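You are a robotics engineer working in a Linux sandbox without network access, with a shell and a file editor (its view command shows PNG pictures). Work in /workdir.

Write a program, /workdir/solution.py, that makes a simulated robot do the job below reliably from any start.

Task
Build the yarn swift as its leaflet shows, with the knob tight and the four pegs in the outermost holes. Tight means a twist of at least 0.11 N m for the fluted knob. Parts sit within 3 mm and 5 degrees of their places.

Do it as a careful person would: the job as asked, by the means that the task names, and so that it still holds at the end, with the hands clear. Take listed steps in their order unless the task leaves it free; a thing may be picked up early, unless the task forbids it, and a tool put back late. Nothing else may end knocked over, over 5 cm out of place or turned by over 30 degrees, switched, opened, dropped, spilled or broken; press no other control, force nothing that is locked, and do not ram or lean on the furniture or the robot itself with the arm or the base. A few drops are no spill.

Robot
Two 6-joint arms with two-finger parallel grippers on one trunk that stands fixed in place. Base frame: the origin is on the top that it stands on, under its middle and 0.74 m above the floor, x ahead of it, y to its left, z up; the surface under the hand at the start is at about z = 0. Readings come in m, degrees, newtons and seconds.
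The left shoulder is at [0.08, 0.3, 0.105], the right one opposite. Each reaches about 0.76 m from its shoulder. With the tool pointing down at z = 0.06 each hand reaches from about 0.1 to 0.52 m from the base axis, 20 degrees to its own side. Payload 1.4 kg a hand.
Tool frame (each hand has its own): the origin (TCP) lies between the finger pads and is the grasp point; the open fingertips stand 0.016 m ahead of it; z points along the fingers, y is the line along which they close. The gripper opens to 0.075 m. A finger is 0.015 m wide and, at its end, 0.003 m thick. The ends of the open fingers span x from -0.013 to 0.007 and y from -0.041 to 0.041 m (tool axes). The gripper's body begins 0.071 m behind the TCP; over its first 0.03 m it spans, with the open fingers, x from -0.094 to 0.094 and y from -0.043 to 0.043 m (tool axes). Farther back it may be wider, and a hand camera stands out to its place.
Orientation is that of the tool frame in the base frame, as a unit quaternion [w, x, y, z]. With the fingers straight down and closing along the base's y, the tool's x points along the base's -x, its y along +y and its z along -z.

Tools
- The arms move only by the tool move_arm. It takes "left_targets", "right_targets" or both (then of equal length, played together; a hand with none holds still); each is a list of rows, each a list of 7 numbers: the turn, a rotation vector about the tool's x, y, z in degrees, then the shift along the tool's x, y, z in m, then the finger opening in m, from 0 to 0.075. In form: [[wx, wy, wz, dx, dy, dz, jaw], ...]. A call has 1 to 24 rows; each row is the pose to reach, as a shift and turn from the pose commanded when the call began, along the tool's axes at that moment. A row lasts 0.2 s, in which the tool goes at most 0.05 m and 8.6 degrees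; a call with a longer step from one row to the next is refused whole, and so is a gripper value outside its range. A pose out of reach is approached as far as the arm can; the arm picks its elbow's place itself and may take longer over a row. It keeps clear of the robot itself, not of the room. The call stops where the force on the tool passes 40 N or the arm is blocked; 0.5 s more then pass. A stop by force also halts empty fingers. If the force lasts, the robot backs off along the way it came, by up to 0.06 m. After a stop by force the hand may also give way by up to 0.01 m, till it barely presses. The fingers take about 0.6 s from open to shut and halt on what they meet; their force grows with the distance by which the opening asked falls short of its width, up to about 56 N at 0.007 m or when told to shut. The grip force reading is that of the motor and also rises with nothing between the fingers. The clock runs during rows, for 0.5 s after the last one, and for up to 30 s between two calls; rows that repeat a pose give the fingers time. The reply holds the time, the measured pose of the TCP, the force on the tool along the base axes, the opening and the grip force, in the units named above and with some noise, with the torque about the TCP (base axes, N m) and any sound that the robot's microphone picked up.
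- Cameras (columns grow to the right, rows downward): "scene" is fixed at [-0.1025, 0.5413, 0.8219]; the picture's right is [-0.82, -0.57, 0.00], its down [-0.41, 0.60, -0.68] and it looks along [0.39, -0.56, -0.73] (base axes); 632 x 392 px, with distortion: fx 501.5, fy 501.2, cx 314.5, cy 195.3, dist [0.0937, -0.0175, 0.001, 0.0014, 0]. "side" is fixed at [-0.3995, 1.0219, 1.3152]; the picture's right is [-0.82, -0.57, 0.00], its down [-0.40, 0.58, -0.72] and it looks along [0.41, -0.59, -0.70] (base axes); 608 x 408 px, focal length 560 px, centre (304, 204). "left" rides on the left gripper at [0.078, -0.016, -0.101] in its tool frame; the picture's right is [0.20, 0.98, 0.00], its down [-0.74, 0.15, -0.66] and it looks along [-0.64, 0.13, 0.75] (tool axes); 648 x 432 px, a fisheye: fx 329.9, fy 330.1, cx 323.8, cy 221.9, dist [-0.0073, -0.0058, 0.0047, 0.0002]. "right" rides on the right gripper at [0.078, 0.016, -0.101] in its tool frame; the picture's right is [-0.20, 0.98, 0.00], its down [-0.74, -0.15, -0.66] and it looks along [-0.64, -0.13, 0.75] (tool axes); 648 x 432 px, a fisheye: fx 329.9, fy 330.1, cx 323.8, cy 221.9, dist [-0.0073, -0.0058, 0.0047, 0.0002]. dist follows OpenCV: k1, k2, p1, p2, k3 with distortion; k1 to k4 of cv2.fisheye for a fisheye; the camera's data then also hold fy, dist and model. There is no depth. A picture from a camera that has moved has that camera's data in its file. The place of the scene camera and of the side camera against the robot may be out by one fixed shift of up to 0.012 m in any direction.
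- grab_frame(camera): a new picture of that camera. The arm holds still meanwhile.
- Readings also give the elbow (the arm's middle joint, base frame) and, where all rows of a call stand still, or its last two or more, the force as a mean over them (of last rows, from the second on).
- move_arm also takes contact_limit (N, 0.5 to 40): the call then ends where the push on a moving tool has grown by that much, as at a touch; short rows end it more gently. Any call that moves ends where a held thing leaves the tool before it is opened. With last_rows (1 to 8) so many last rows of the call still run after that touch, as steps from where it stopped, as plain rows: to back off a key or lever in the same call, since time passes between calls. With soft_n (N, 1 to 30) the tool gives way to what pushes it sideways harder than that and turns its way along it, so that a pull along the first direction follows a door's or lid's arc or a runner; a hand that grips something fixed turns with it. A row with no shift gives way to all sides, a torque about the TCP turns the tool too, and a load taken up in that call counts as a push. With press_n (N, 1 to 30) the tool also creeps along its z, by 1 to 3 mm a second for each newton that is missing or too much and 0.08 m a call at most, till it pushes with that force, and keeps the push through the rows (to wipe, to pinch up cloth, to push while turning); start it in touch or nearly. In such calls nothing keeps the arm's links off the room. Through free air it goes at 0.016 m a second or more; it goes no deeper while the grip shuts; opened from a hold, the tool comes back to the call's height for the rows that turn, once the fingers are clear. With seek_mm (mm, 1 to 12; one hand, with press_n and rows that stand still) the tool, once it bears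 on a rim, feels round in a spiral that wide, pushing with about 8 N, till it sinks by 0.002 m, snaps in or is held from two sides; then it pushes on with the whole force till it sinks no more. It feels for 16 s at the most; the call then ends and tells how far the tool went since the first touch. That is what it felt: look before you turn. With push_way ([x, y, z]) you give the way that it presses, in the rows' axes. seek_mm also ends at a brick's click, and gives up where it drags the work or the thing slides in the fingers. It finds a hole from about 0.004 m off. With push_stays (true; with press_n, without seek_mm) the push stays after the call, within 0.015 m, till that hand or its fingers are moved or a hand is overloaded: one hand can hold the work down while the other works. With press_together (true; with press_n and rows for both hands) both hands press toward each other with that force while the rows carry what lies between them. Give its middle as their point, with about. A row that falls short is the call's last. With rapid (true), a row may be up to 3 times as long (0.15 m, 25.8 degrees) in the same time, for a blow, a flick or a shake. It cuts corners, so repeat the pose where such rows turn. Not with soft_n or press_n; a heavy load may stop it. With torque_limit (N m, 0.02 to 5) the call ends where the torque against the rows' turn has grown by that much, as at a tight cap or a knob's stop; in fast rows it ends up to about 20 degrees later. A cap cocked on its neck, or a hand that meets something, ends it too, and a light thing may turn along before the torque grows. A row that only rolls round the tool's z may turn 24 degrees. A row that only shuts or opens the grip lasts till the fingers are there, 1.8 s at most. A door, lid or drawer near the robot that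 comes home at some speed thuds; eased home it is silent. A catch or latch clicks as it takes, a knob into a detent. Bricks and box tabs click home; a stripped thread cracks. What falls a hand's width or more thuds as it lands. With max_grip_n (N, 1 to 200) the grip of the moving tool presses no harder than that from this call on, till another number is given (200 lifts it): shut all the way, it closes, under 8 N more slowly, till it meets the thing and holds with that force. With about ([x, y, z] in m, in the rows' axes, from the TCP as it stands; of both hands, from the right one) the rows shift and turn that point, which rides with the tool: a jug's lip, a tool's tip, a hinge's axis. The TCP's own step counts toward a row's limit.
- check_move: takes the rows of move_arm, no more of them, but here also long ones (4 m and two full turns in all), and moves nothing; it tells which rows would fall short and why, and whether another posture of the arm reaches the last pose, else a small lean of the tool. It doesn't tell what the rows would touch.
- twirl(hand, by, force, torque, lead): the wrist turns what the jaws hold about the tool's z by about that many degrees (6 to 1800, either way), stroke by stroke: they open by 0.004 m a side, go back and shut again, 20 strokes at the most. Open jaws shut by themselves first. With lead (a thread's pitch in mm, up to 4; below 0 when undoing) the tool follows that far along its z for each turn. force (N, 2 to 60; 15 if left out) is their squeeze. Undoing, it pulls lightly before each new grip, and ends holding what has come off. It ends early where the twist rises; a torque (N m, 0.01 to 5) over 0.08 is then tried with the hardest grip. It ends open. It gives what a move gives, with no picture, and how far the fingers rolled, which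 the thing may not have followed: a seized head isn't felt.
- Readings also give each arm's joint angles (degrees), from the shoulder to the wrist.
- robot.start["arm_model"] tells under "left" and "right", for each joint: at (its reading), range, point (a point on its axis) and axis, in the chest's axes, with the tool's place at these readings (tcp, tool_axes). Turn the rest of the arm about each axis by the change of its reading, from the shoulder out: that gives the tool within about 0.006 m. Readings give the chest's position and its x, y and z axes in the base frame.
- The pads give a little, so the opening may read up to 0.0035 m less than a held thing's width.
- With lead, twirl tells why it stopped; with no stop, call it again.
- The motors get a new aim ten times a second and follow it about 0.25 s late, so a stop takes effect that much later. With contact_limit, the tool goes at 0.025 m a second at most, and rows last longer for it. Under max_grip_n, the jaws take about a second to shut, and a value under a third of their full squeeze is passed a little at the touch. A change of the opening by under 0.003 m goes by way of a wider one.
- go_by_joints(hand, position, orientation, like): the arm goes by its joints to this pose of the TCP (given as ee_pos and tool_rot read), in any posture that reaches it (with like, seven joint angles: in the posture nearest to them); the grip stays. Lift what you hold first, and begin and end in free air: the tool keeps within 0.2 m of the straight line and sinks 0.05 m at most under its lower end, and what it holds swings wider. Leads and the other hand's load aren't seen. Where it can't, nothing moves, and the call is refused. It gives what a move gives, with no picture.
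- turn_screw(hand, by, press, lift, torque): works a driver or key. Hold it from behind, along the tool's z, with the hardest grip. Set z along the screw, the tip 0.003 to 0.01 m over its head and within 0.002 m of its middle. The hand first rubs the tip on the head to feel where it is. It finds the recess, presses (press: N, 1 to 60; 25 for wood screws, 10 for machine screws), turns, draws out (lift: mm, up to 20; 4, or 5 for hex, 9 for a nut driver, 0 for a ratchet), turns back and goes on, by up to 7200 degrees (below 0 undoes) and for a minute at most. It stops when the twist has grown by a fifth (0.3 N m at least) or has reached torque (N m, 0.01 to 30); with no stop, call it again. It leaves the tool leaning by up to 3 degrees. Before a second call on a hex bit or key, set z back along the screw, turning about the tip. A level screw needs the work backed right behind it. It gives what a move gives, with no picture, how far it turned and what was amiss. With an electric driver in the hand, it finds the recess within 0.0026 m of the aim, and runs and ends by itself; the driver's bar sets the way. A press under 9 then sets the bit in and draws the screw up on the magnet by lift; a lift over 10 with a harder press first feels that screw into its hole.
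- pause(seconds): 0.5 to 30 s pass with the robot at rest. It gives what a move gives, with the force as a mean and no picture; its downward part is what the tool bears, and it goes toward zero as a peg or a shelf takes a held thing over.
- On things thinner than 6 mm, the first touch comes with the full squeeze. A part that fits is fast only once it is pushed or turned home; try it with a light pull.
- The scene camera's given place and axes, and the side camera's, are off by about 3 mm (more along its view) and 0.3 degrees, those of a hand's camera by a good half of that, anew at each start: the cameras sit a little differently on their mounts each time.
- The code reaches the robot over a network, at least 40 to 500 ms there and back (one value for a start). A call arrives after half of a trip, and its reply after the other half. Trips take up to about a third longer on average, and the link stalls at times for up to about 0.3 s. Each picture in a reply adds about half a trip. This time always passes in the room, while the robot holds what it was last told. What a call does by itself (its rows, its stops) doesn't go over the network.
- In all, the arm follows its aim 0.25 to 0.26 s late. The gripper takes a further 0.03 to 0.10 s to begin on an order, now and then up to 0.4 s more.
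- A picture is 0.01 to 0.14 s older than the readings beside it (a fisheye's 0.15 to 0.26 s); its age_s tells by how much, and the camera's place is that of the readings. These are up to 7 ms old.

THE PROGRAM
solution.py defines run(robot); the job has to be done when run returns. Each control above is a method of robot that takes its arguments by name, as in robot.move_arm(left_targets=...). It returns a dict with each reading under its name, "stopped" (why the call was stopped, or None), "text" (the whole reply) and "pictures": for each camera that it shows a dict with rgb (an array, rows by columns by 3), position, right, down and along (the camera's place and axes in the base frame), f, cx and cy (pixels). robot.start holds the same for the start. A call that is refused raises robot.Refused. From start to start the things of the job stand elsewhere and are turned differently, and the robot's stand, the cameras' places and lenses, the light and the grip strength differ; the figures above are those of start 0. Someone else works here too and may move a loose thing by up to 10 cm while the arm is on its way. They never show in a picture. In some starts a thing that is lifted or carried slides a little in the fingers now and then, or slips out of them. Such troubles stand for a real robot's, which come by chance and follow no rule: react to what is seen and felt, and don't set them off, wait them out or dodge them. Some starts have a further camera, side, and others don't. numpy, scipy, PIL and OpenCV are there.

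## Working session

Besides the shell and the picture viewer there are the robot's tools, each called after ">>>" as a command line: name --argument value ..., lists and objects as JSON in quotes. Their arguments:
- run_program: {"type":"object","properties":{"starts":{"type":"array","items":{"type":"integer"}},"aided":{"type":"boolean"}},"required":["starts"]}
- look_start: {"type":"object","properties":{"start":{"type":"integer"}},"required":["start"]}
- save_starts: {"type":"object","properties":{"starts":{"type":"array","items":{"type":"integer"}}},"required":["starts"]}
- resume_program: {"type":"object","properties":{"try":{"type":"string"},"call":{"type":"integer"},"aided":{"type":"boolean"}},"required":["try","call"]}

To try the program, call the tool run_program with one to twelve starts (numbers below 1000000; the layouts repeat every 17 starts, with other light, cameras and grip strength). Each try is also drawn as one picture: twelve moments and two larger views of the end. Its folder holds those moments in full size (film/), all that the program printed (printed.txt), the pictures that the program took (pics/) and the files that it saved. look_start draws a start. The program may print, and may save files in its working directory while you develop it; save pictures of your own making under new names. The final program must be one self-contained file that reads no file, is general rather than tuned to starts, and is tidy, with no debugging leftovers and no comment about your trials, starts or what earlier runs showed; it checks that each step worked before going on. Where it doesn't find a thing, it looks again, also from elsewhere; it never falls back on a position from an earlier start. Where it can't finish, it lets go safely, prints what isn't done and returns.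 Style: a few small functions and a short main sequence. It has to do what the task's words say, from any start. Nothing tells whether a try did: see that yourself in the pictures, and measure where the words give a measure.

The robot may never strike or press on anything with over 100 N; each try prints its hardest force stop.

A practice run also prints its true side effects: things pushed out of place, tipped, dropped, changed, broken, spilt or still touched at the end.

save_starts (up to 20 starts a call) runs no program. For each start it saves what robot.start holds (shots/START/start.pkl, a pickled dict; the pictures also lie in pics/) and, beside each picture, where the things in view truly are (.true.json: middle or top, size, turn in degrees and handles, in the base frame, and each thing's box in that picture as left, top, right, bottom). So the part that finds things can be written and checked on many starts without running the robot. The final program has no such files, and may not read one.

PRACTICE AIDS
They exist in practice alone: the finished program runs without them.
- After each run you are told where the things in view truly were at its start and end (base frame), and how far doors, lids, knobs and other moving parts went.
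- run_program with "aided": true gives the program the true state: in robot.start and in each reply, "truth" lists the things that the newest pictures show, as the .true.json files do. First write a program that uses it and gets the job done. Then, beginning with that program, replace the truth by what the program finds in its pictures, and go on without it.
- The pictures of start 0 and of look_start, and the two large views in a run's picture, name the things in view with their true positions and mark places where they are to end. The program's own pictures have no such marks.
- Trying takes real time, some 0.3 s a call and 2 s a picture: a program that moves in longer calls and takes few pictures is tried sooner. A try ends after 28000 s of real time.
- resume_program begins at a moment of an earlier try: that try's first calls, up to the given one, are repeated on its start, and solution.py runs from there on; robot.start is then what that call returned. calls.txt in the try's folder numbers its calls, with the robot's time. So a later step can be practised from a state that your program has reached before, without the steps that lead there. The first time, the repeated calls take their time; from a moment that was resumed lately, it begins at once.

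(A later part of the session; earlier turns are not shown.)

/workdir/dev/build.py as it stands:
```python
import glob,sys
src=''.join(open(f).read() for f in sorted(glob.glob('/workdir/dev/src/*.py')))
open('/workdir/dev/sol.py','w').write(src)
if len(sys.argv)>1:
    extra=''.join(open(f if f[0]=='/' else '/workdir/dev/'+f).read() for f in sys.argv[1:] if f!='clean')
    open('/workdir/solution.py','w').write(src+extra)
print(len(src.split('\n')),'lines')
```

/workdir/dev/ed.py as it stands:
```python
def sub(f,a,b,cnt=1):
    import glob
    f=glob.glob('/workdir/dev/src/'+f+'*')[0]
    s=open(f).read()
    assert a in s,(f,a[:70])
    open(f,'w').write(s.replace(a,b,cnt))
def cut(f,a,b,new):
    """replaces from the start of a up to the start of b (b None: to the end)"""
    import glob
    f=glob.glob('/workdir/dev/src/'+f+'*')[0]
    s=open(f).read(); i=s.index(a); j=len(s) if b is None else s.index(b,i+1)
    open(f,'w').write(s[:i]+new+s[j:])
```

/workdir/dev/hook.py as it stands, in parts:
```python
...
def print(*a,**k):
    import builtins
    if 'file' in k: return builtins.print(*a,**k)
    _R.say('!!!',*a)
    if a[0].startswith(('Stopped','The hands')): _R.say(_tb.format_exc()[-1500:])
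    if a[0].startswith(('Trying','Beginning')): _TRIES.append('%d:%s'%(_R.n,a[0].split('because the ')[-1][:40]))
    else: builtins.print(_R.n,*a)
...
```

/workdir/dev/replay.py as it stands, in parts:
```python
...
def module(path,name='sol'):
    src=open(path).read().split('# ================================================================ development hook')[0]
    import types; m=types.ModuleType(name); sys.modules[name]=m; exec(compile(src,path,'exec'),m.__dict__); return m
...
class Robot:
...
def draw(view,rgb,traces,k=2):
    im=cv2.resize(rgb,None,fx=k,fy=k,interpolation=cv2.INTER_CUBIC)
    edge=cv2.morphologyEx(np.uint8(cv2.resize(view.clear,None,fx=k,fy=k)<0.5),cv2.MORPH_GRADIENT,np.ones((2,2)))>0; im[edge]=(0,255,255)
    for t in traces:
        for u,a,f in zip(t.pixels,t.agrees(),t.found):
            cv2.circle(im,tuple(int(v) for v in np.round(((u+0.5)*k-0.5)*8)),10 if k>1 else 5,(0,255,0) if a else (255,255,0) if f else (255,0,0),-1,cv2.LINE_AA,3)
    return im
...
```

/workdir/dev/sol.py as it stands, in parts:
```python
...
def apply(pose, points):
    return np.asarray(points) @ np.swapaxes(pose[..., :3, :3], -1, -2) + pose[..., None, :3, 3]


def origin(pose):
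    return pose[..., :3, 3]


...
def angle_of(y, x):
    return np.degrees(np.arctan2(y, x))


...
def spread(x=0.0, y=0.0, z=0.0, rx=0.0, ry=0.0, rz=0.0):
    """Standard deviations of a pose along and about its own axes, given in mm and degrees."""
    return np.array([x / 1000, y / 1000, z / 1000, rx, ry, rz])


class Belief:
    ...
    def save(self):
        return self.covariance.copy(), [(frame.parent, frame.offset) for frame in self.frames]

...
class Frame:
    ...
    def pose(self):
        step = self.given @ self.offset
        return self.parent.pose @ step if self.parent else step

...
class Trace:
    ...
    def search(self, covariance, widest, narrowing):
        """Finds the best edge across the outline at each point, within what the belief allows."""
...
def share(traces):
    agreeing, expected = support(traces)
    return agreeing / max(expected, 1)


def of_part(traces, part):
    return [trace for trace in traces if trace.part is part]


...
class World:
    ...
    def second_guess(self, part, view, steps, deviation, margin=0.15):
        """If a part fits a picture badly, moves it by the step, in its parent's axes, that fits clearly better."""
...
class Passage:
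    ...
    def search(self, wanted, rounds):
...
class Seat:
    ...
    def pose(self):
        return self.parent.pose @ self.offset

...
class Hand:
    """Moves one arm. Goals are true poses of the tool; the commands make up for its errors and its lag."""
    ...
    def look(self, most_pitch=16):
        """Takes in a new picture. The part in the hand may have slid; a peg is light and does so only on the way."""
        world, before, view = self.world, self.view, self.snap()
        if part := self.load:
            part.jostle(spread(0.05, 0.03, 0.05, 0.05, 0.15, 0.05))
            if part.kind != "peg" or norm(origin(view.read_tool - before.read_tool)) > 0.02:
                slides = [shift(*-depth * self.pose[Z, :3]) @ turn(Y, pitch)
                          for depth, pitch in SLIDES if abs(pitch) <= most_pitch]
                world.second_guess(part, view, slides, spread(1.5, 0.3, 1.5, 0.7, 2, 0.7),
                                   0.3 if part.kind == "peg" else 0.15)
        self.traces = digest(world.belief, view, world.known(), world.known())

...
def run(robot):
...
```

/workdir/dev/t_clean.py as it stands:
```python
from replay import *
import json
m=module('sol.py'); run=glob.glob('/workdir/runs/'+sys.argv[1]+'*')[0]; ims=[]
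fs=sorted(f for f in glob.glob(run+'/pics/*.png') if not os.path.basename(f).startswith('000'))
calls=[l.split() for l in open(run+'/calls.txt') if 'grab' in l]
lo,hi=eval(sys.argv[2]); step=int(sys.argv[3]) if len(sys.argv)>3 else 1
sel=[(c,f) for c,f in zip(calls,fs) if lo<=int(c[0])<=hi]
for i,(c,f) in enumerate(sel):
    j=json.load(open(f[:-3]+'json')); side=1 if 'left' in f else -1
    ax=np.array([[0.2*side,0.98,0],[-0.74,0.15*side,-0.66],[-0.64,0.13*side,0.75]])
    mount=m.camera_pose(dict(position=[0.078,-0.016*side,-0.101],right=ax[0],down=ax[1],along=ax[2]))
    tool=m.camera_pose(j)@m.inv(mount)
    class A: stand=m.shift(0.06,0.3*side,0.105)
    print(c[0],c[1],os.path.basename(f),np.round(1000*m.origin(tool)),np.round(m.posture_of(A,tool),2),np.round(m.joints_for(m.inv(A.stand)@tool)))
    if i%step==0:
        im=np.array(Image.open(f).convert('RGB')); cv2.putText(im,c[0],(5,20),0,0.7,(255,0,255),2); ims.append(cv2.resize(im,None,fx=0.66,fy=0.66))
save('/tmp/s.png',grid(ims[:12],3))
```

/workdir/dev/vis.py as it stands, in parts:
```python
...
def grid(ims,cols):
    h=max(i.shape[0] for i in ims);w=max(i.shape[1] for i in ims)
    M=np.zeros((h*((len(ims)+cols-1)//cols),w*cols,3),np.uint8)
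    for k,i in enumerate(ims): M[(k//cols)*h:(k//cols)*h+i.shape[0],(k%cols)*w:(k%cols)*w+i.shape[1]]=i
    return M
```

View /tmp/s.png

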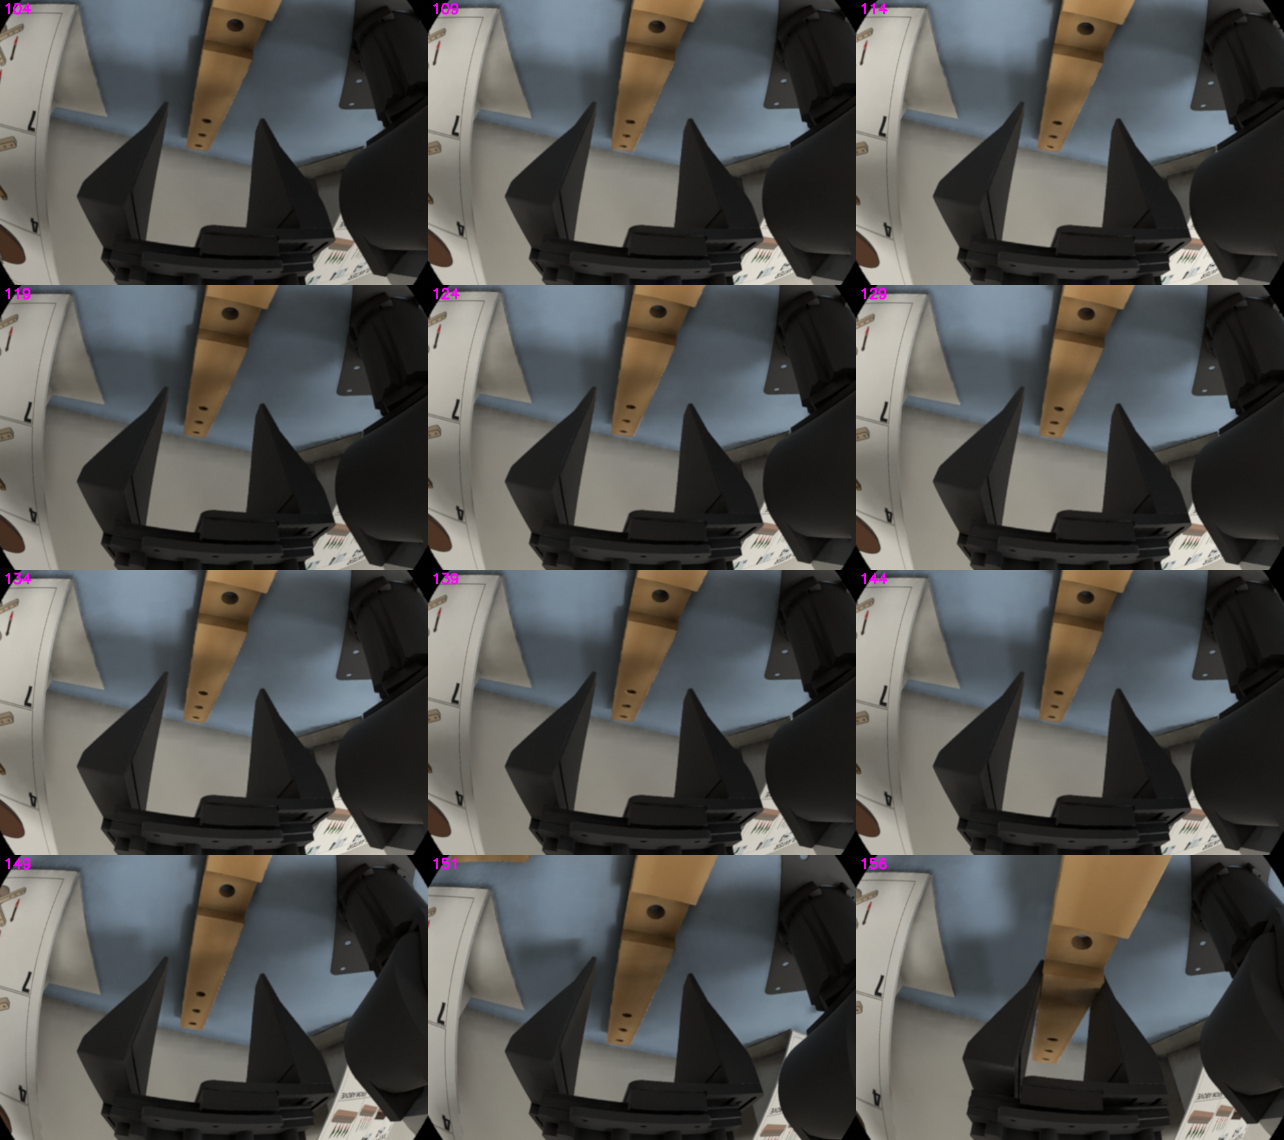

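```bash
cd /workdir/dev; grep -c 'out of reach' ../runs/036_*/trace.txt ../runs/04*/trace.txt | grep -v ':0'; python t_clean.py 044_start216 "(40,215)" 6 | cut -c1-120
```

```text
../runs/036_start86/trace.txt:1
../runs/036_start90/trace.txt:7
../runs/040_start106/trace.txt:1
../runs/043_start135/trace.txt:1
41 83.5 050_right.png [360.  11. 121.] [  46.      0.43    0.12 -105.53  -35.07    3.77] [28. 30. 81. 67. 35. 90.]
46 89.6 056_right.png [360.  11. 116.] [  46.01    0.43    0.12 -105.97  -38.31    3.98] [27. 30. 83. 64. 38. 90.]
48 91.7 059_right.png [360.  10. 116.] [  45.98    0.43    0.12 -106.39  -40.39    3.98] [27. 30. 85. 63. 40. 90.]
51 98.0 063_right.png [359.  11. 117.] [  46.17    0.43    0.12 -106.55  -41.4     3.64] [27. 30. 85. 63. 41. 89.]
54 104.4 067_right.png [362.   7. 103.] [  45.44    0.43    0.1  -107.29  -42.16    2.9 ] [26. 31. 87. 60. 42. 90.]
57 110.7 071_right.png [362.   7. 103.] [  45.49    0.43    0.1  -106.98  -41.87    3.33] [26. 31. 87. 60. 42. 90.]
60 117.2 075_right.png [362.   7. 103.] [  45.45    0.43    0.1  -107.6   -43.06    3.  ] [26. 31. 88. 60. 43. 90.]
63 123.6 079_right.png [362.   7. 103.] [  45.42    0.43    0.1  -108.13  -43.05    2.19] [26. 31. 87. 60. 43. 90.]
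66 130.1 082_right.png [362.   7. 103.] [  45.49    0.43    0.1  -107.95  -42.85    2.97] [26. 30. 88. 59. 43. 90.]
69 136.4 086_right.png [362.   7. 103.] [  45.43    0.43    0.1  -108.34  -43.44    2.48] [26. 31. 88. 59. 43. 90.]
72 142.9 090_right.png [362.   7. 103.] [  45.46    0.43    0.1  -108.28  -43.31    2.39] [26. 31. 87. 60. 43. 90.]
76 151.0 095_right.png [360.  10. 134.] [  46.01    0.43    0.13 -108.98  -43.27    1.4 ] [26. 30. 81. 67. 43. 90.]
80 158.1 100_right.png [359.  10. 122.] [  45.98    0.43    0.12 -108.99  -43.26    1.26] [26. 31. 84. 65. 43. 90.]
83 161.3 103_right.png [359.  10. 117.] [  46.05    0.43    0.12 -108.97  -44.02    1.45] [26. 31. 85. 63. 44. 90.]
85 163.4 105_right.png [359.  10. 117.] [  46.02    0.43    0.12 -108.94  -45.61    1.78] [26. 31. 86. 62. 46. 90.]
88 170.9 109_right.png [360.  10. 117.] [  45.96    0.43    0.12 -108.67  -45.61    1.64] [26. 31. 85. 63. 46. 89.]
91 177.2 112_right.png [362.  11. 117.] [  45.79    0.43    0.12 -107.99  -45.46    3.01] [26. 31. 86. 61. 45. 90.]
94 184.8 116_right.png [360.  10. 117.] [  45.94    0.43    0.12 -108.14  -45.5     2.59] [26. 31. 86. 62. 46. 90.]
97 191.2 119_right.png [359.  10. 117.] [  46.01    0.43    0.12 -108.64  -45.67    1.87] [26. 31. 86. 63. 46. 90.]
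100 197.5 123_right.png [359.  11. 118.] [  46.09    0.43    0.12 -108.21  -45.95    2.2 ] [26. 31. 85. 63. 46. 89.]
103 203.9 126_right.png [360.  12. 118.] [  46.15    0.43    0.12 -107.76  -45.86    2.97] [26. 31. 86. 62. 46. 89.]
106 210.3 130_right.png [360.   9. 117.] [  45.82    0.43    0.12 -108.11  -46.06    2.16] [25. 31. 86. 63. 46. 89.]
109 217.0 133_right.png [361.  11. 118.] [  45.97    0.43    0.12 -107.46  -45.95    3.22] [26. 31. 86. 62. 46. 89.]
113 224.9 138_right.png [359.  10. 133.] [  46.07    0.43    0.13 -108.23  -44.55    1.49] [26. 31. 82. 67. 45. 89.]
116 228.1 141_right.png [359.   9. 123.] [  45.98    0.43    0.12 -108.24  -44.43    1.29] [26. 31. 83. 66. 44. 89.]
120 235.3 146_right.png [359.   9. 117.] [  45.99    0.43    0.12 -109.01  -46.58    1.3 ] [25. 31. 86. 63. 47. 89.]
123 242.7 149_right.png [359.  10. 117.] [  45.99    0.43    0.12 -107.88  -46.65    2.28] [25. 31. 85. 63. 47. 89.]
126 249.2 153_right.png [361.  10. 117.] [  45.86    0.43    0.12 -107.07  -46.35    3.58] [25. 31. 86. 61. 46. 89.]
129 255.5 156_right.png [359.   9. 116.] [  45.91    0.43    0.12 -107.05  -45.84    2.98] [25. 31. 86. 62. 46. 88.]
132 261.9 160_right.png [362.   6. 103.] [  45.38    0.43    0.1  -107.3   -44.94    2.61] [25. 32. 87. 60. 45. 88.]
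135 268.5 163_right.png [362.   6. 103.] [  45.31    0.43    0.1  -107.24  -46.14    2.56] [25. 32. 87. 60. 46. 88.]
138 274.8 166_right.png [362.   6. 103.] [  45.34    0.43    0.1  -107.12  -46.07    2.62] [25. 32. 87. 60. 46. 88.]
141 281.2 170_right.png [362.   6. 103.] [  45.37    0.43    0.1  -107.14  -45.53    2.61] [25. 32. 87. 60. 46. 88.]
144 287.8 173_right.png [362.   6. 103.] [  45.4     0.43    0.1  -106.8   -45.7     3.02] [25. 32. 87. 60. 46. 88.]
152 305.2 182_right.png [ 235. -118.   72.] [  46.27    0.25    0.07 -123.03  -46.03    1.45] [ 10.  -5. 142.  44.  46. 
154 310.2 185_right.png [ 236. -110.   70.] [ 47.23   0.26   0.07 -35.05  11.25   3.25] [ 44.  -4. 120.  53.  -3.  31.]
156 312.1 187_right.png [ 236. -109.   49.] [ 47.46   0.26   0.05 -35.29  11.76   3.63] [ 44.  -3. 124.  47.  -3.  32.]
162 320.3 193_right.png [ 235. -110.   70.] [ 47.43   0.26   0.07 -35.43  11.38   3.36] [ 44.  -4. 120.  52.  -3.  32.]
164 324.1 195_right.png [357.  17. 128.] [ 46.88   0.43   0.13 -21.04  13.22   3.33] [45. 35. 57. 74. -1. 19.]
168 328.7 200_right.png [357.  17. 120.] [ 46.92   0.43   0.12 -20.59  13.64   3.36] [46. 34. 61. 71. -1. 19.]
171 331.9 203_right.png [356.  17. 103.] [ 46.88   0.43   0.1  -20.89  13.62   3.37] [45. 33. 66. 67. -1. 19.]
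173 333.8 205_right.png [357.  16.  89.] [ 46.83   0.43   0.09 -21.18  14.14   3.53] [45. 32. 70. 63. -1. 19.]
175 335.8 207_right.png [357.  17.  77.] [ 46.89   0.43   0.08 -21.51  14.13   3.6 ] [46. 32. 73. 60. -1. 19.]
177 337.8 209_right.png [357.  17.  67.] [ 46.84   0.43   0.07 -21.5   14.19   3.6 ] [45. 33. 75. 58. -1. 19.]
179 341.2 211_right.png [357.  17.  52.] [ 46.82   0.43   0.05 -21.5   14.15   3.61] [45. 33. 78. 55. -1. 19.]
183 347.8 216_right.png [357.  17. 134.] [ 46.87   0.43   0.13 -21.48  14.54   3.73] [45. 33. 59. 73. -1. 19.]
185 380.0 219_right.png [358.  16. 121.] [46.66  0.43  0.12  9.92 13.51  1.6 ] [ 46.  36.  57.  74.   4. -10.]
187 382.1 221_right.png [357.  16. 102.] [46.76  0.43  0.1  10.14 13.06  1.61] [ 46.  35.  62.  70.   4. -10.]
194 391.9 228_right.png [355.  16. 114.] [46.95  0.43  0.11 10.51 11.78  2.  ] [ 46.  37.  57.  75.   4. -11.]
200 407.6 235_right.png [282.  48. 145.] [ 57.43   0.41   0.15 -55.85  10.99   5.59] [55. 28. 64. 77. -5. 52.]
203 417.4 238_left.png [430. 291.  63.] [ -1.42   0.37   0.06 -13.29  14.97  -3.75] [ 0. 19. 95. 52. -7. 15.]
205 419.3 240_left.png [433. 291.  41.] [ -1.36   0.37   0.04 -13.4   15.33  -3.62] [ 0. 21. 99. 47. -7. 15.]
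213 430.4 249_left.png [430. 291.  58.] [ -1.43   0.37   0.06 -13.19  14.15  -4.16] [ 0. 20. 95. 52. -8. 15.]
```

View /tmp/s.png

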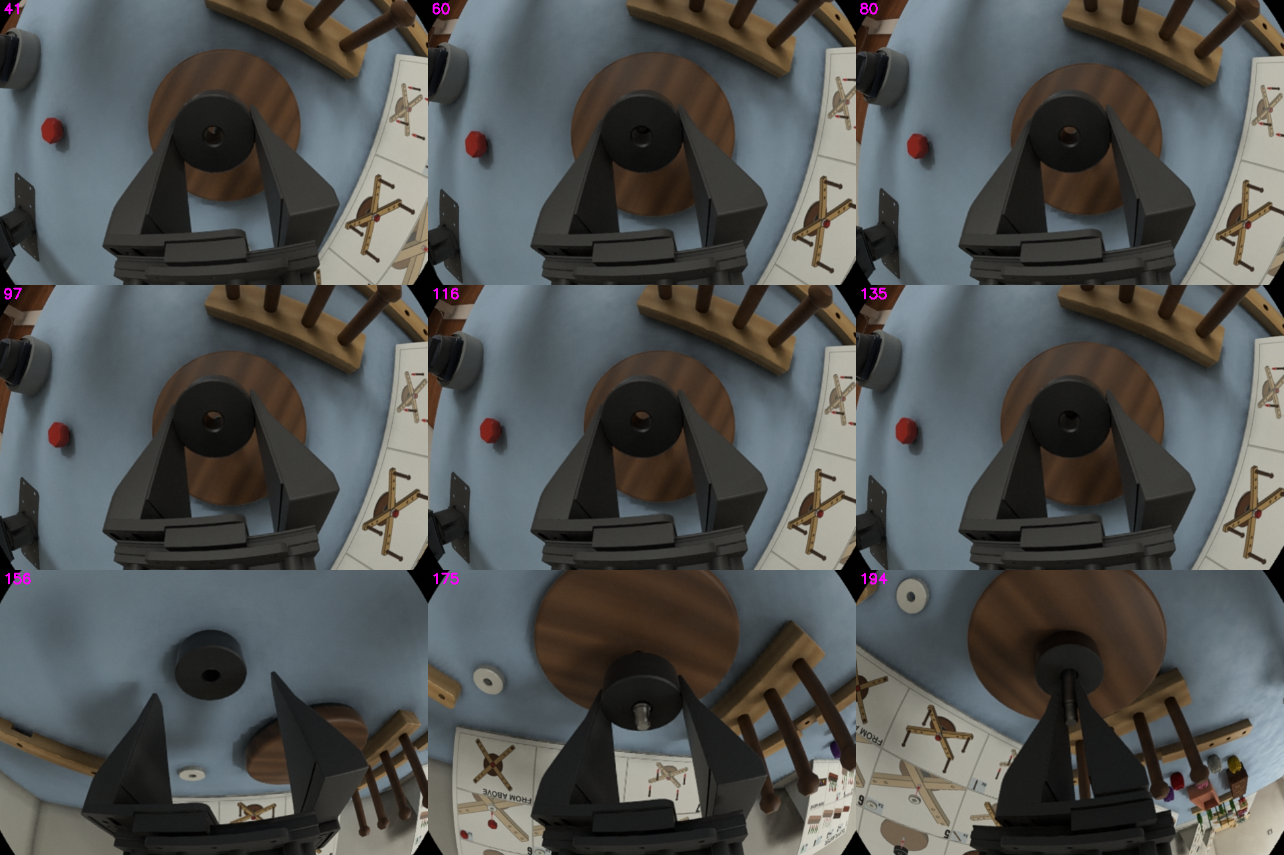

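```bash
cd /workdir/dev; cat > t_slid.py <<'E'
import re,glob,sys,numpy as np
for kind in ('spacer','washer','knob','peg'):
    rows=[]
    for f in sorted(glob.glob('/workdir/runs/0[234][0-9]_*/trace.txt')):
        seq=[]
        for l in open(f):
            if '=== PICK' in l and seq: rows.append((f,seq)); seq=[]
            if 'LOOK' in l and kind[:3]+'*' in l:
                m=re.search(kind+r' err \[(\S+) (\S+) (\S+)\] tilt (\S+)/(\S+)',l); h=re.search(r'inhand \[(\S+) (\S+) (\S+)\]',l)
                if m and m.group(5)!='None' and h: seq.append((int(l.split()[0]),l.split()[3],float(m.group(3)),float(m.group(4)),float(m.group(5)),'GUESS' in l,[float(x) for x in h.groups()]))
        if seq: rows.append((f,seq))
    print(kind,len(rows),'holds')
    for f,seq in rows:
        s=[x for x in seq if x[1] in('pick','align')]
        if any(x[4]>=5 or x[5] or abs(x[2])>3 for x in s): print('  ',f.split('/')[3],' '.join('%d%s:%s dz%.0f t%.0f/%.0f'%(x[0],x[1][0],'G' if x[5] else '',x[2],x[3],x[4]) for x in s[:6]))
E
python t_slid.py | cut -c1-200
```

```text
spacer 74 holds
   027_start63 41p: dz-2 t8/0 43a: dz-1 t6/7 48a: dz-1 t0/1
   040_start114 40p:G dz-2 t7/0 42a: dz-1 t5/7 45a: dz-0 t0/3
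washer 65 holds
   027_start61 155p: dz1 t0/1 157a: dz1 t0/0 161a: dz1 t0/0 196a: dz3 t1/5 198a: dz3 t1/5 234a: dz4 t0/4
   036_start86 205p: dz0 t0/0 207a:G dz3 t2/0 211a: dz3 t0/1
knob 72 holds
   040_start118 198p:G dz-2 t3/1 200a: dz-1 t0/2 202a: dz-1 t0/3
peg 245 holds
   023_start54 544p: dz-3 t2/1
```

```bash
cd /workdir/dev; python - <<'E'
from ed import *
sub('60','''                world.second_guess(part, view, slides, spread(1.5, 0.3, 1.5, 0.7, 2, 0.7),
                                   0.3 if part.kind == "peg" else 0.15)''','''                world.second_guess(part, view, slides, spread(1.5, 0.3, 1.5, 0.7, 2, 0.7),
                                   0.15 if part.is_long else 0.3)''')
E
python build.py; cat > t_hold.py <<'E'
from replay import *
m=module(sys.argv[2]); run=glob.glob('/workdir/runs/'+sys.argv[1]+'*')[0]; R=Robot(run,int(sys.argv[3])); look=m.Hand.look
K={'spacer':('thick spacer',0.011),'washer':('nylon washer',0.004),'knob':('fluted knob',0.013)}
def look2(h,**k):
    look(h,**k); p=h.load
    if p and p.kind in K:
        t=[t for t in R.reply['truth'] if t['name']==K[p.kind][0]][0]; c=m.apply(p.pose,[[0,0,K[p.kind][1]]])[0]
        print(R.n,p.kind,'share %.2f'%m.share(m.of_part(h.traces,p)),'err',np.round(1000*(c-t['centre']),1),'tilt %.1f/%s'%(np.degrees(np.arccos(p.pose[2,2])),t.get('tilt')),'inhand',np.round(1000*m.origin(p.offset),1),'pitch %.1f'%m.angle_of(p.offset[0,2],-p.offset[2,2]))
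        if len(sys.argv)>4 and R.n in eval(sys.argv[4]): IM.append(draw(h.view,R.reply['pictures'][h.arm.name]['rgb'],h.traces,4)[300:1100,900:1700])
IM=[]; m.Hand.look=look2
try: m.run(R)
except Done: pass
if IM: save('/tmp/s.png',grid(IM,2))
E
export OMP_NUM_THREADS=1 OPENBLAS_NUM_THREADS=1; (python t_hold.py 040_start114 sol.py 66 "[40,42,52,54]" > /tmp/a.txt & python t_hold.py 040_start114 versions/v10.py 66 > /tmp/b.txt; wait); cat /tmp/a.txt; echo; cat /tmp/b.txt
```

```text
2007 lines
40 spacer share 0.63 err [-0.3  0.2  0.2] tilt 1.4/0 inhand [-6.5  0.2 15.8] pitch 21.3
42 spacer share 0.95 err [ 1.2 -0.9 -0.2] tilt 6.0/7 inhand [-5.9  0.2 15.4] pitch 20.7
45 spacer share 0.99 err [ 1.  -0.6 -0.1] tilt 1.5/3 inhand [-5.7  0.  15.3] pitch 20.7
48 spacer share 0.91 err [ 1.8 -0.5 -0.4] tilt 1.6/3 inhand [-5.7  0.  15.2] pitch 20.7
50 spacer share 0.80 err [1.6 0.5 0.1] tilt 1.8/3 inhand [-5.6  0.  15.2] pitch 20.7
52 spacer share 0.62 err [ 1.8 -0.1 -0.7] tilt 2.3/3 inhand [-5.6  0.1 15.1] pitch 20.8
54 spacer share 1.00 err [ 2.  -0.5  0.1] tilt 3.0/5 inhand [-6.9 -0.5 13.8] pitch 28.0
57 spacer share 0.99 err [ 1.8  0.2 -0.6] tilt 1.1/1 inhand [-6.5 -0.4 13.2] pitch 28.6

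40 spacer share 0.85 err [ 1.6 -0.6 -2.2] tilt 7.4/0 inhand [-10.1  -0.7  17.1] pitch 27.0
42 spacer share 0.93 err [ 1.1 -0.8 -1. ] tilt 4.9/7 inhand [-6.4 -0.1 16.1] pitch 21.5
45 spacer share 0.95 err [ 1.  -0.5 -0.5] tilt 0.3/3 inhand [-5.9 -0.  15.6] pitch 21.5
48 spacer share 0.94 err [ 1.8 -0.3 -0.5] tilt 0.2/3 inhand [-5.8  0.  15.3] pitch 21.6
50 spacer share 0.83 err [1.6 0.7 0.1] tilt 0.2/3 inhand [-5.6  0.1 15.3] pitch 21.6
52 spacer share 0.61 err [ 1.9  0.1 -0.6] tilt 0.7/3 inhand [-5.6  0.1 15.2] pitch 21.7
54 spacer share 1.00 err [ 2.1 -0.4  0.3] tilt 2.3/5 inhand [-6.8 -0.3 13.8] pitch 28.5
57 spacer share 0.97 err [ 1.9  0.3 -0.6] tilt 1.1/1 inhand [-6.5 -0.1 13.3] pitch 28.9
```

View /tmp/s.png

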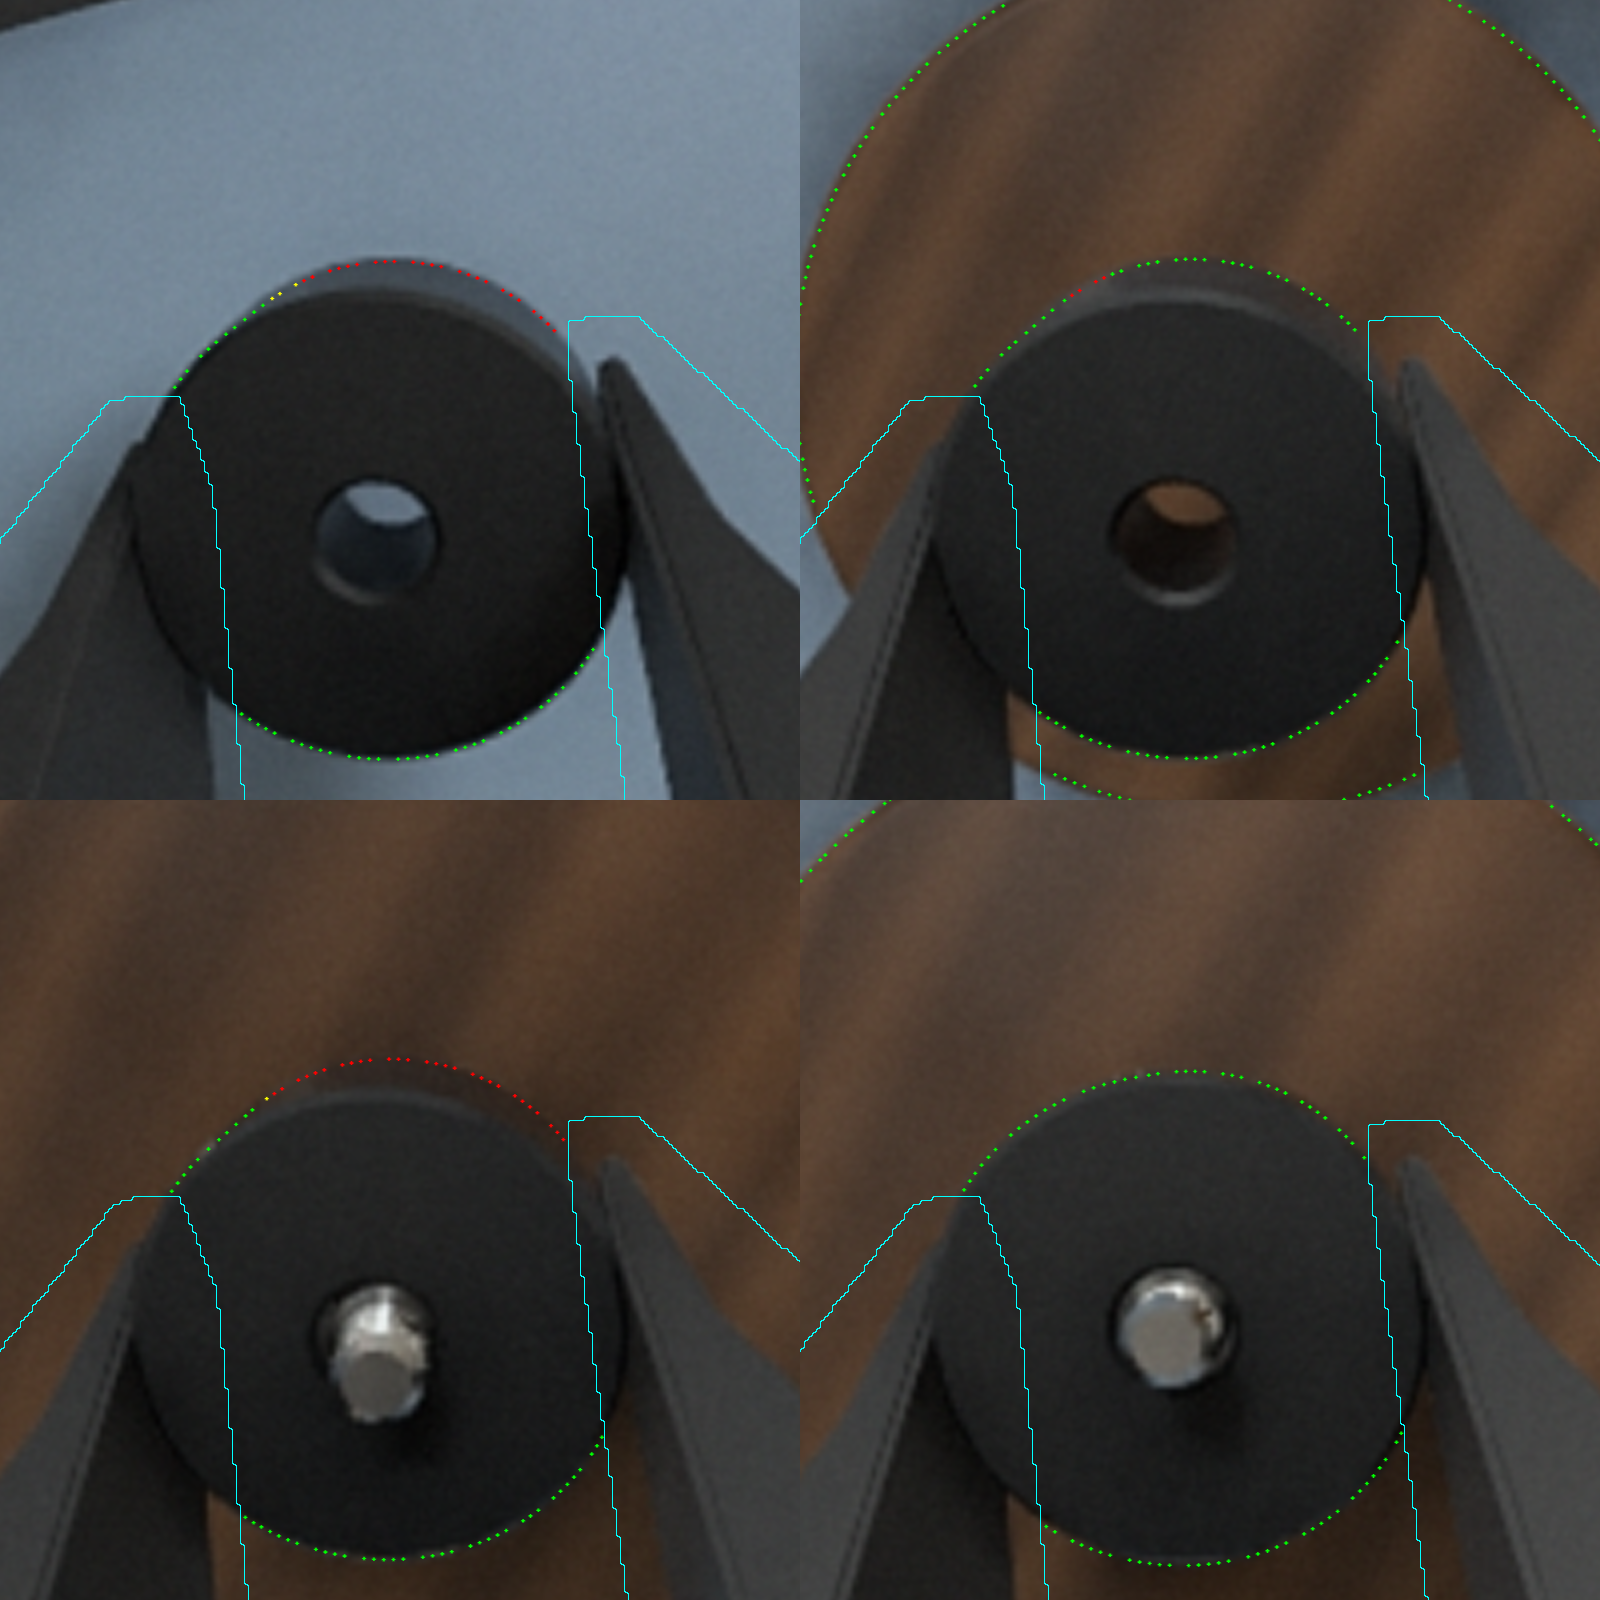

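```bash
cd /workdir/dev; python - <<'E'
from ed import *
sub('60','''                world.second_guess(part, view, slides, spread(1.5, 0.3, 1.5, 0.7, 2, 0.7),
                                   0.15 if part.is_long else 0.3)''','''                world.second_guess(part, view, slides, spread(1.5, 0.3, 1.5, 0.7, 2, 0.7),
                                   {"peg": 0.3, "spacer": 0.5}.get(part.kind, 0.15))''')
E
python build.py; cp sol.py /tmp/solx.py; export OMP_NUM_THREADS=1 OPENBLAS_NUM_THREADS=1; ls ../runs | grep -E '^04[03]_' | timeout 560 xargs -P2 -I{} sh -c 'python t_hold.py {} /tmp/solx.py 70 2>&1 | awk -v r={} "/spacer/{s=s\" \"\$4; l=\$0} END{print r, s, \"|\", l}"' | cut -c1-220
```

```text
2007 lines
040_start104  0.93 0.89 0.98 0.99 0.99 0.99 0.88 0.65 0.61 | 63 spacer share 0.61 err [ 0.2 -0.1 -0.5] tilt 0.0/2 inhand [ 7.6 -0.2 20. ] pitch -21.3
040_start105  1.00 0.97 0.89 0.99 1.00 1.00 1.00 0.67 | 56 spacer share 0.67 err [-2.5  1.5 -1.5] tilt 0.3/1 inhand [ 7.3  0.1 16.3] pitch -21.5
040_start107  0.97 0.99 1.00 1.00 1.00 1.00 0.87 0.83 | 68 spacer share 0.83 err [ 1.6  0.5 -0.1] tilt 0.4/1 inhand [ 3.   0.1 17. ] pitch -11.3
040_start106  0.91 0.96 0.95 1.00 1.00 1.00 0.95 0.87 | 58 spacer share 0.87 err [ 2.2  0.2 -0.3] tilt 0.4/1 inhand [ 2.6  0.3 17.5] pitch -11.1
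040_start110  1.00 1.00 1.00 1.00 1.00 1.00 0.79 0.67 0.64 | 59 spacer share 0.64 err [-0.3  0.4 -1. ] tilt 0.4/2 inhand [ 2.6 -0.1 17.6] pitch -11.1
040_start109  1.00 0.91 1.00 1.00 1.00 0.96 0.82 0.69 0.60 | 64 spacer share 0.60 err [-2.   0.8 -0.6] tilt 0.0/2 inhand [ 2.9  0.1 17.6] pitch -11.9
040_start111  0.97 0.94 0.94 0.96 0.99 1.00 0.79 0.69 0.64 | 62 spacer share 0.64 err [ 0.8 -1.8 -1.1] tilt 0.2/2 inhand [ 3.8  0.1 18.9] pitch -11.7
040_start112  1.00 1.00 1.00 1.00 1.00 1.00 0.89 0.45 | 58 spacer share 0.45 err [ 0.2 -2.5 -0.8] tilt 0.1/1 inhand [ 6.7  0.  16.7] pitch -20.9
040_start113  1.00 0.96 0.96 0.95 0.96 0.80 0.64 0.87 | 55 spacer share 0.87 err [-0.1  0.7 -3.9] tilt 5.1/3 inhand [ 1.5 -0.2 21.4] pitch -7.3
040_start114  0.63 0.95 0.99 0.91 0.80 0.62 0.52 0.53 | 57 spacer share 0.53 err [ 1.9  0.2 -1.5] tilt 8.0/1 inhand [-6.  -0.1 15.2] pitch 21.6
040_start117  1.00 1.00 1.00 1.00 1.00 1.00 0.91 0.66 0.65 | 56 spacer share 0.65 err [-3.8  2.6 -2.1] tilt 0.5/2 inhand [-0.9  0.  16.9] pitch -1.2
040_start118  0.96 1.00 1.00 1.00 | 70 spacer share 1.00 err [-1.2  0.3  0.4] tilt 0.6/2 inhand [ 3.6  0.1 16.9] pitch -11.5
043_start119  1.00 1.00 1.00 1.00 1.00 1.00 1.00 0.73 0.47 | 57 spacer share 0.47 err [ 0.8 -0.  -0.3] tilt 0.2/1 inhand [ 1.9 -0.1 16.7] pitch -11.2
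043_start120  1.00 1.00 0.97 0.99 1.00 1.00 0.99 0.81 0.78 | 60 spacer share 0.78 err [-0.8 -1.7 -1.3] tilt 0.2/2 inhand [ 3.4  0.  18.1] pitch -11.4
043_start121  1.00 0.96 0.99 1.00 1.00 1.00 0.97 0.57 | 54 spacer share 0.57 err [-1.4  0.9 -0.3] tilt 0.3/1 inhand [ 6.3  0.1 17.3] pitch -21.0
043_start123  0.99 0.97 0.96 1.00 1.00 1.00 0.90 0.85 | 58 spacer share 0.85 err [ 1.8 -0.1 -0.2] tilt 0.7/1 inhand [ 1.8  0.2 17.2] pitch -11.1
043_start125  0.91 0.90 0.91 0.94 0.96 1.00 1.00 0.96 0.84 | 59 spacer share 0.84 err [ 1.1 -1.4 -1.1] tilt 0.1/1 inhand [ 6.9  0.  17.3] pitch -21.3
043_start126  1.00 0.97 1.00 1.00 1.00 1.00 0.92 0.49 0.95 | 58 spacer share 0.95 err [ 0.1  0.7 -3.6] tilt 2.3/1 inhand [ 0.2 -0.3 21.2] pitch -9.4
043_start128  0.94 0.97 1.00 1.00 1.00 1.00 0.87 0.72 0.70 | 60 spacer share 0.70 err [ 0.6 -2.4 -0.9] tilt 0.6/2 inhand [ 2.5  0.2 17.3] pitch -11.3
043_start130  1.00 0.97 0.96 0.95 0.91 1.00 0.85 0.57 0.95 | 59 spacer share 0.95 err [-0.5  0.7 -3.8] tilt 2.1/2 inhand [ 1.1 -0.4 21.5] pitch -9.8
043_start132  1.00 0.99 0.96 0.96 1.00 1.00 0.88 0.78 0.80 | 60 spacer share 0.80 err [ 0.3 -1.1 -1. ] tilt 0.4/1 inhand [ 2.6 -0.2 16.7] pitch -11.0
043_start133  0.95 1.00 1.00 1.00 1.00 0.95 0.75 0.59 0.64 | 57 spacer share 0.64 err [ 1.7 -1.  -0.9] tilt 0.0/2 inhand [ 2.9 -0.3 17.3] pitch -11.6
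043_start134  0.93 1.00 0.95 0.95 0.97 1.00 0.96 0.88 0.78 | 57 spacer share 0.78 err [-4.5  4.8 -0.6] tilt 0.2/1 inhand [-0.5  0.3 17.3] pitch -0.9
043_start135  1.00 1.00 1.00 1.00 1.00 | 70 spacer share 1.00 err [-0.3 -0.3  0.5] tilt 0.1/2 inhand [ 2.4 -0.  18.3] pitch -11.6
```

```bash
cd /workdir; ls -la; cmp solution.py dev/versions/final_v10.py && echo same_as_final_v10; wc -l solution.py; ls dev/versions
```

```text
total 124
drwxr-xr-x   7 agent agent  4096 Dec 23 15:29 .
drwxr-xr-x  22 root  root   4096 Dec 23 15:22 ..
drwxr-xr-x   4 agent agent  4096 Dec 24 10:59 dev
drwxr-xr-x   2 agent agent  4096 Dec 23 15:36 pics
drwxr-xr-x 137 agent agent  4096 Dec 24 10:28 runs
drwxr-xr-x  19 agent agent  4096 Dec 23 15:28 shots
-rw-r--r--   1 agent agent 96241 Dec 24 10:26 solution.py
drwxr-xr-x   3 agent agent  4096 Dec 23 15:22 start0
same_as_final_v10
2006 solution.py
final_v10.py
v01.py
v02.py
v02b.py
v03.py
v04.py
v05.py
v06.py
v07.py
v08.py
v09.py
v10.py
```

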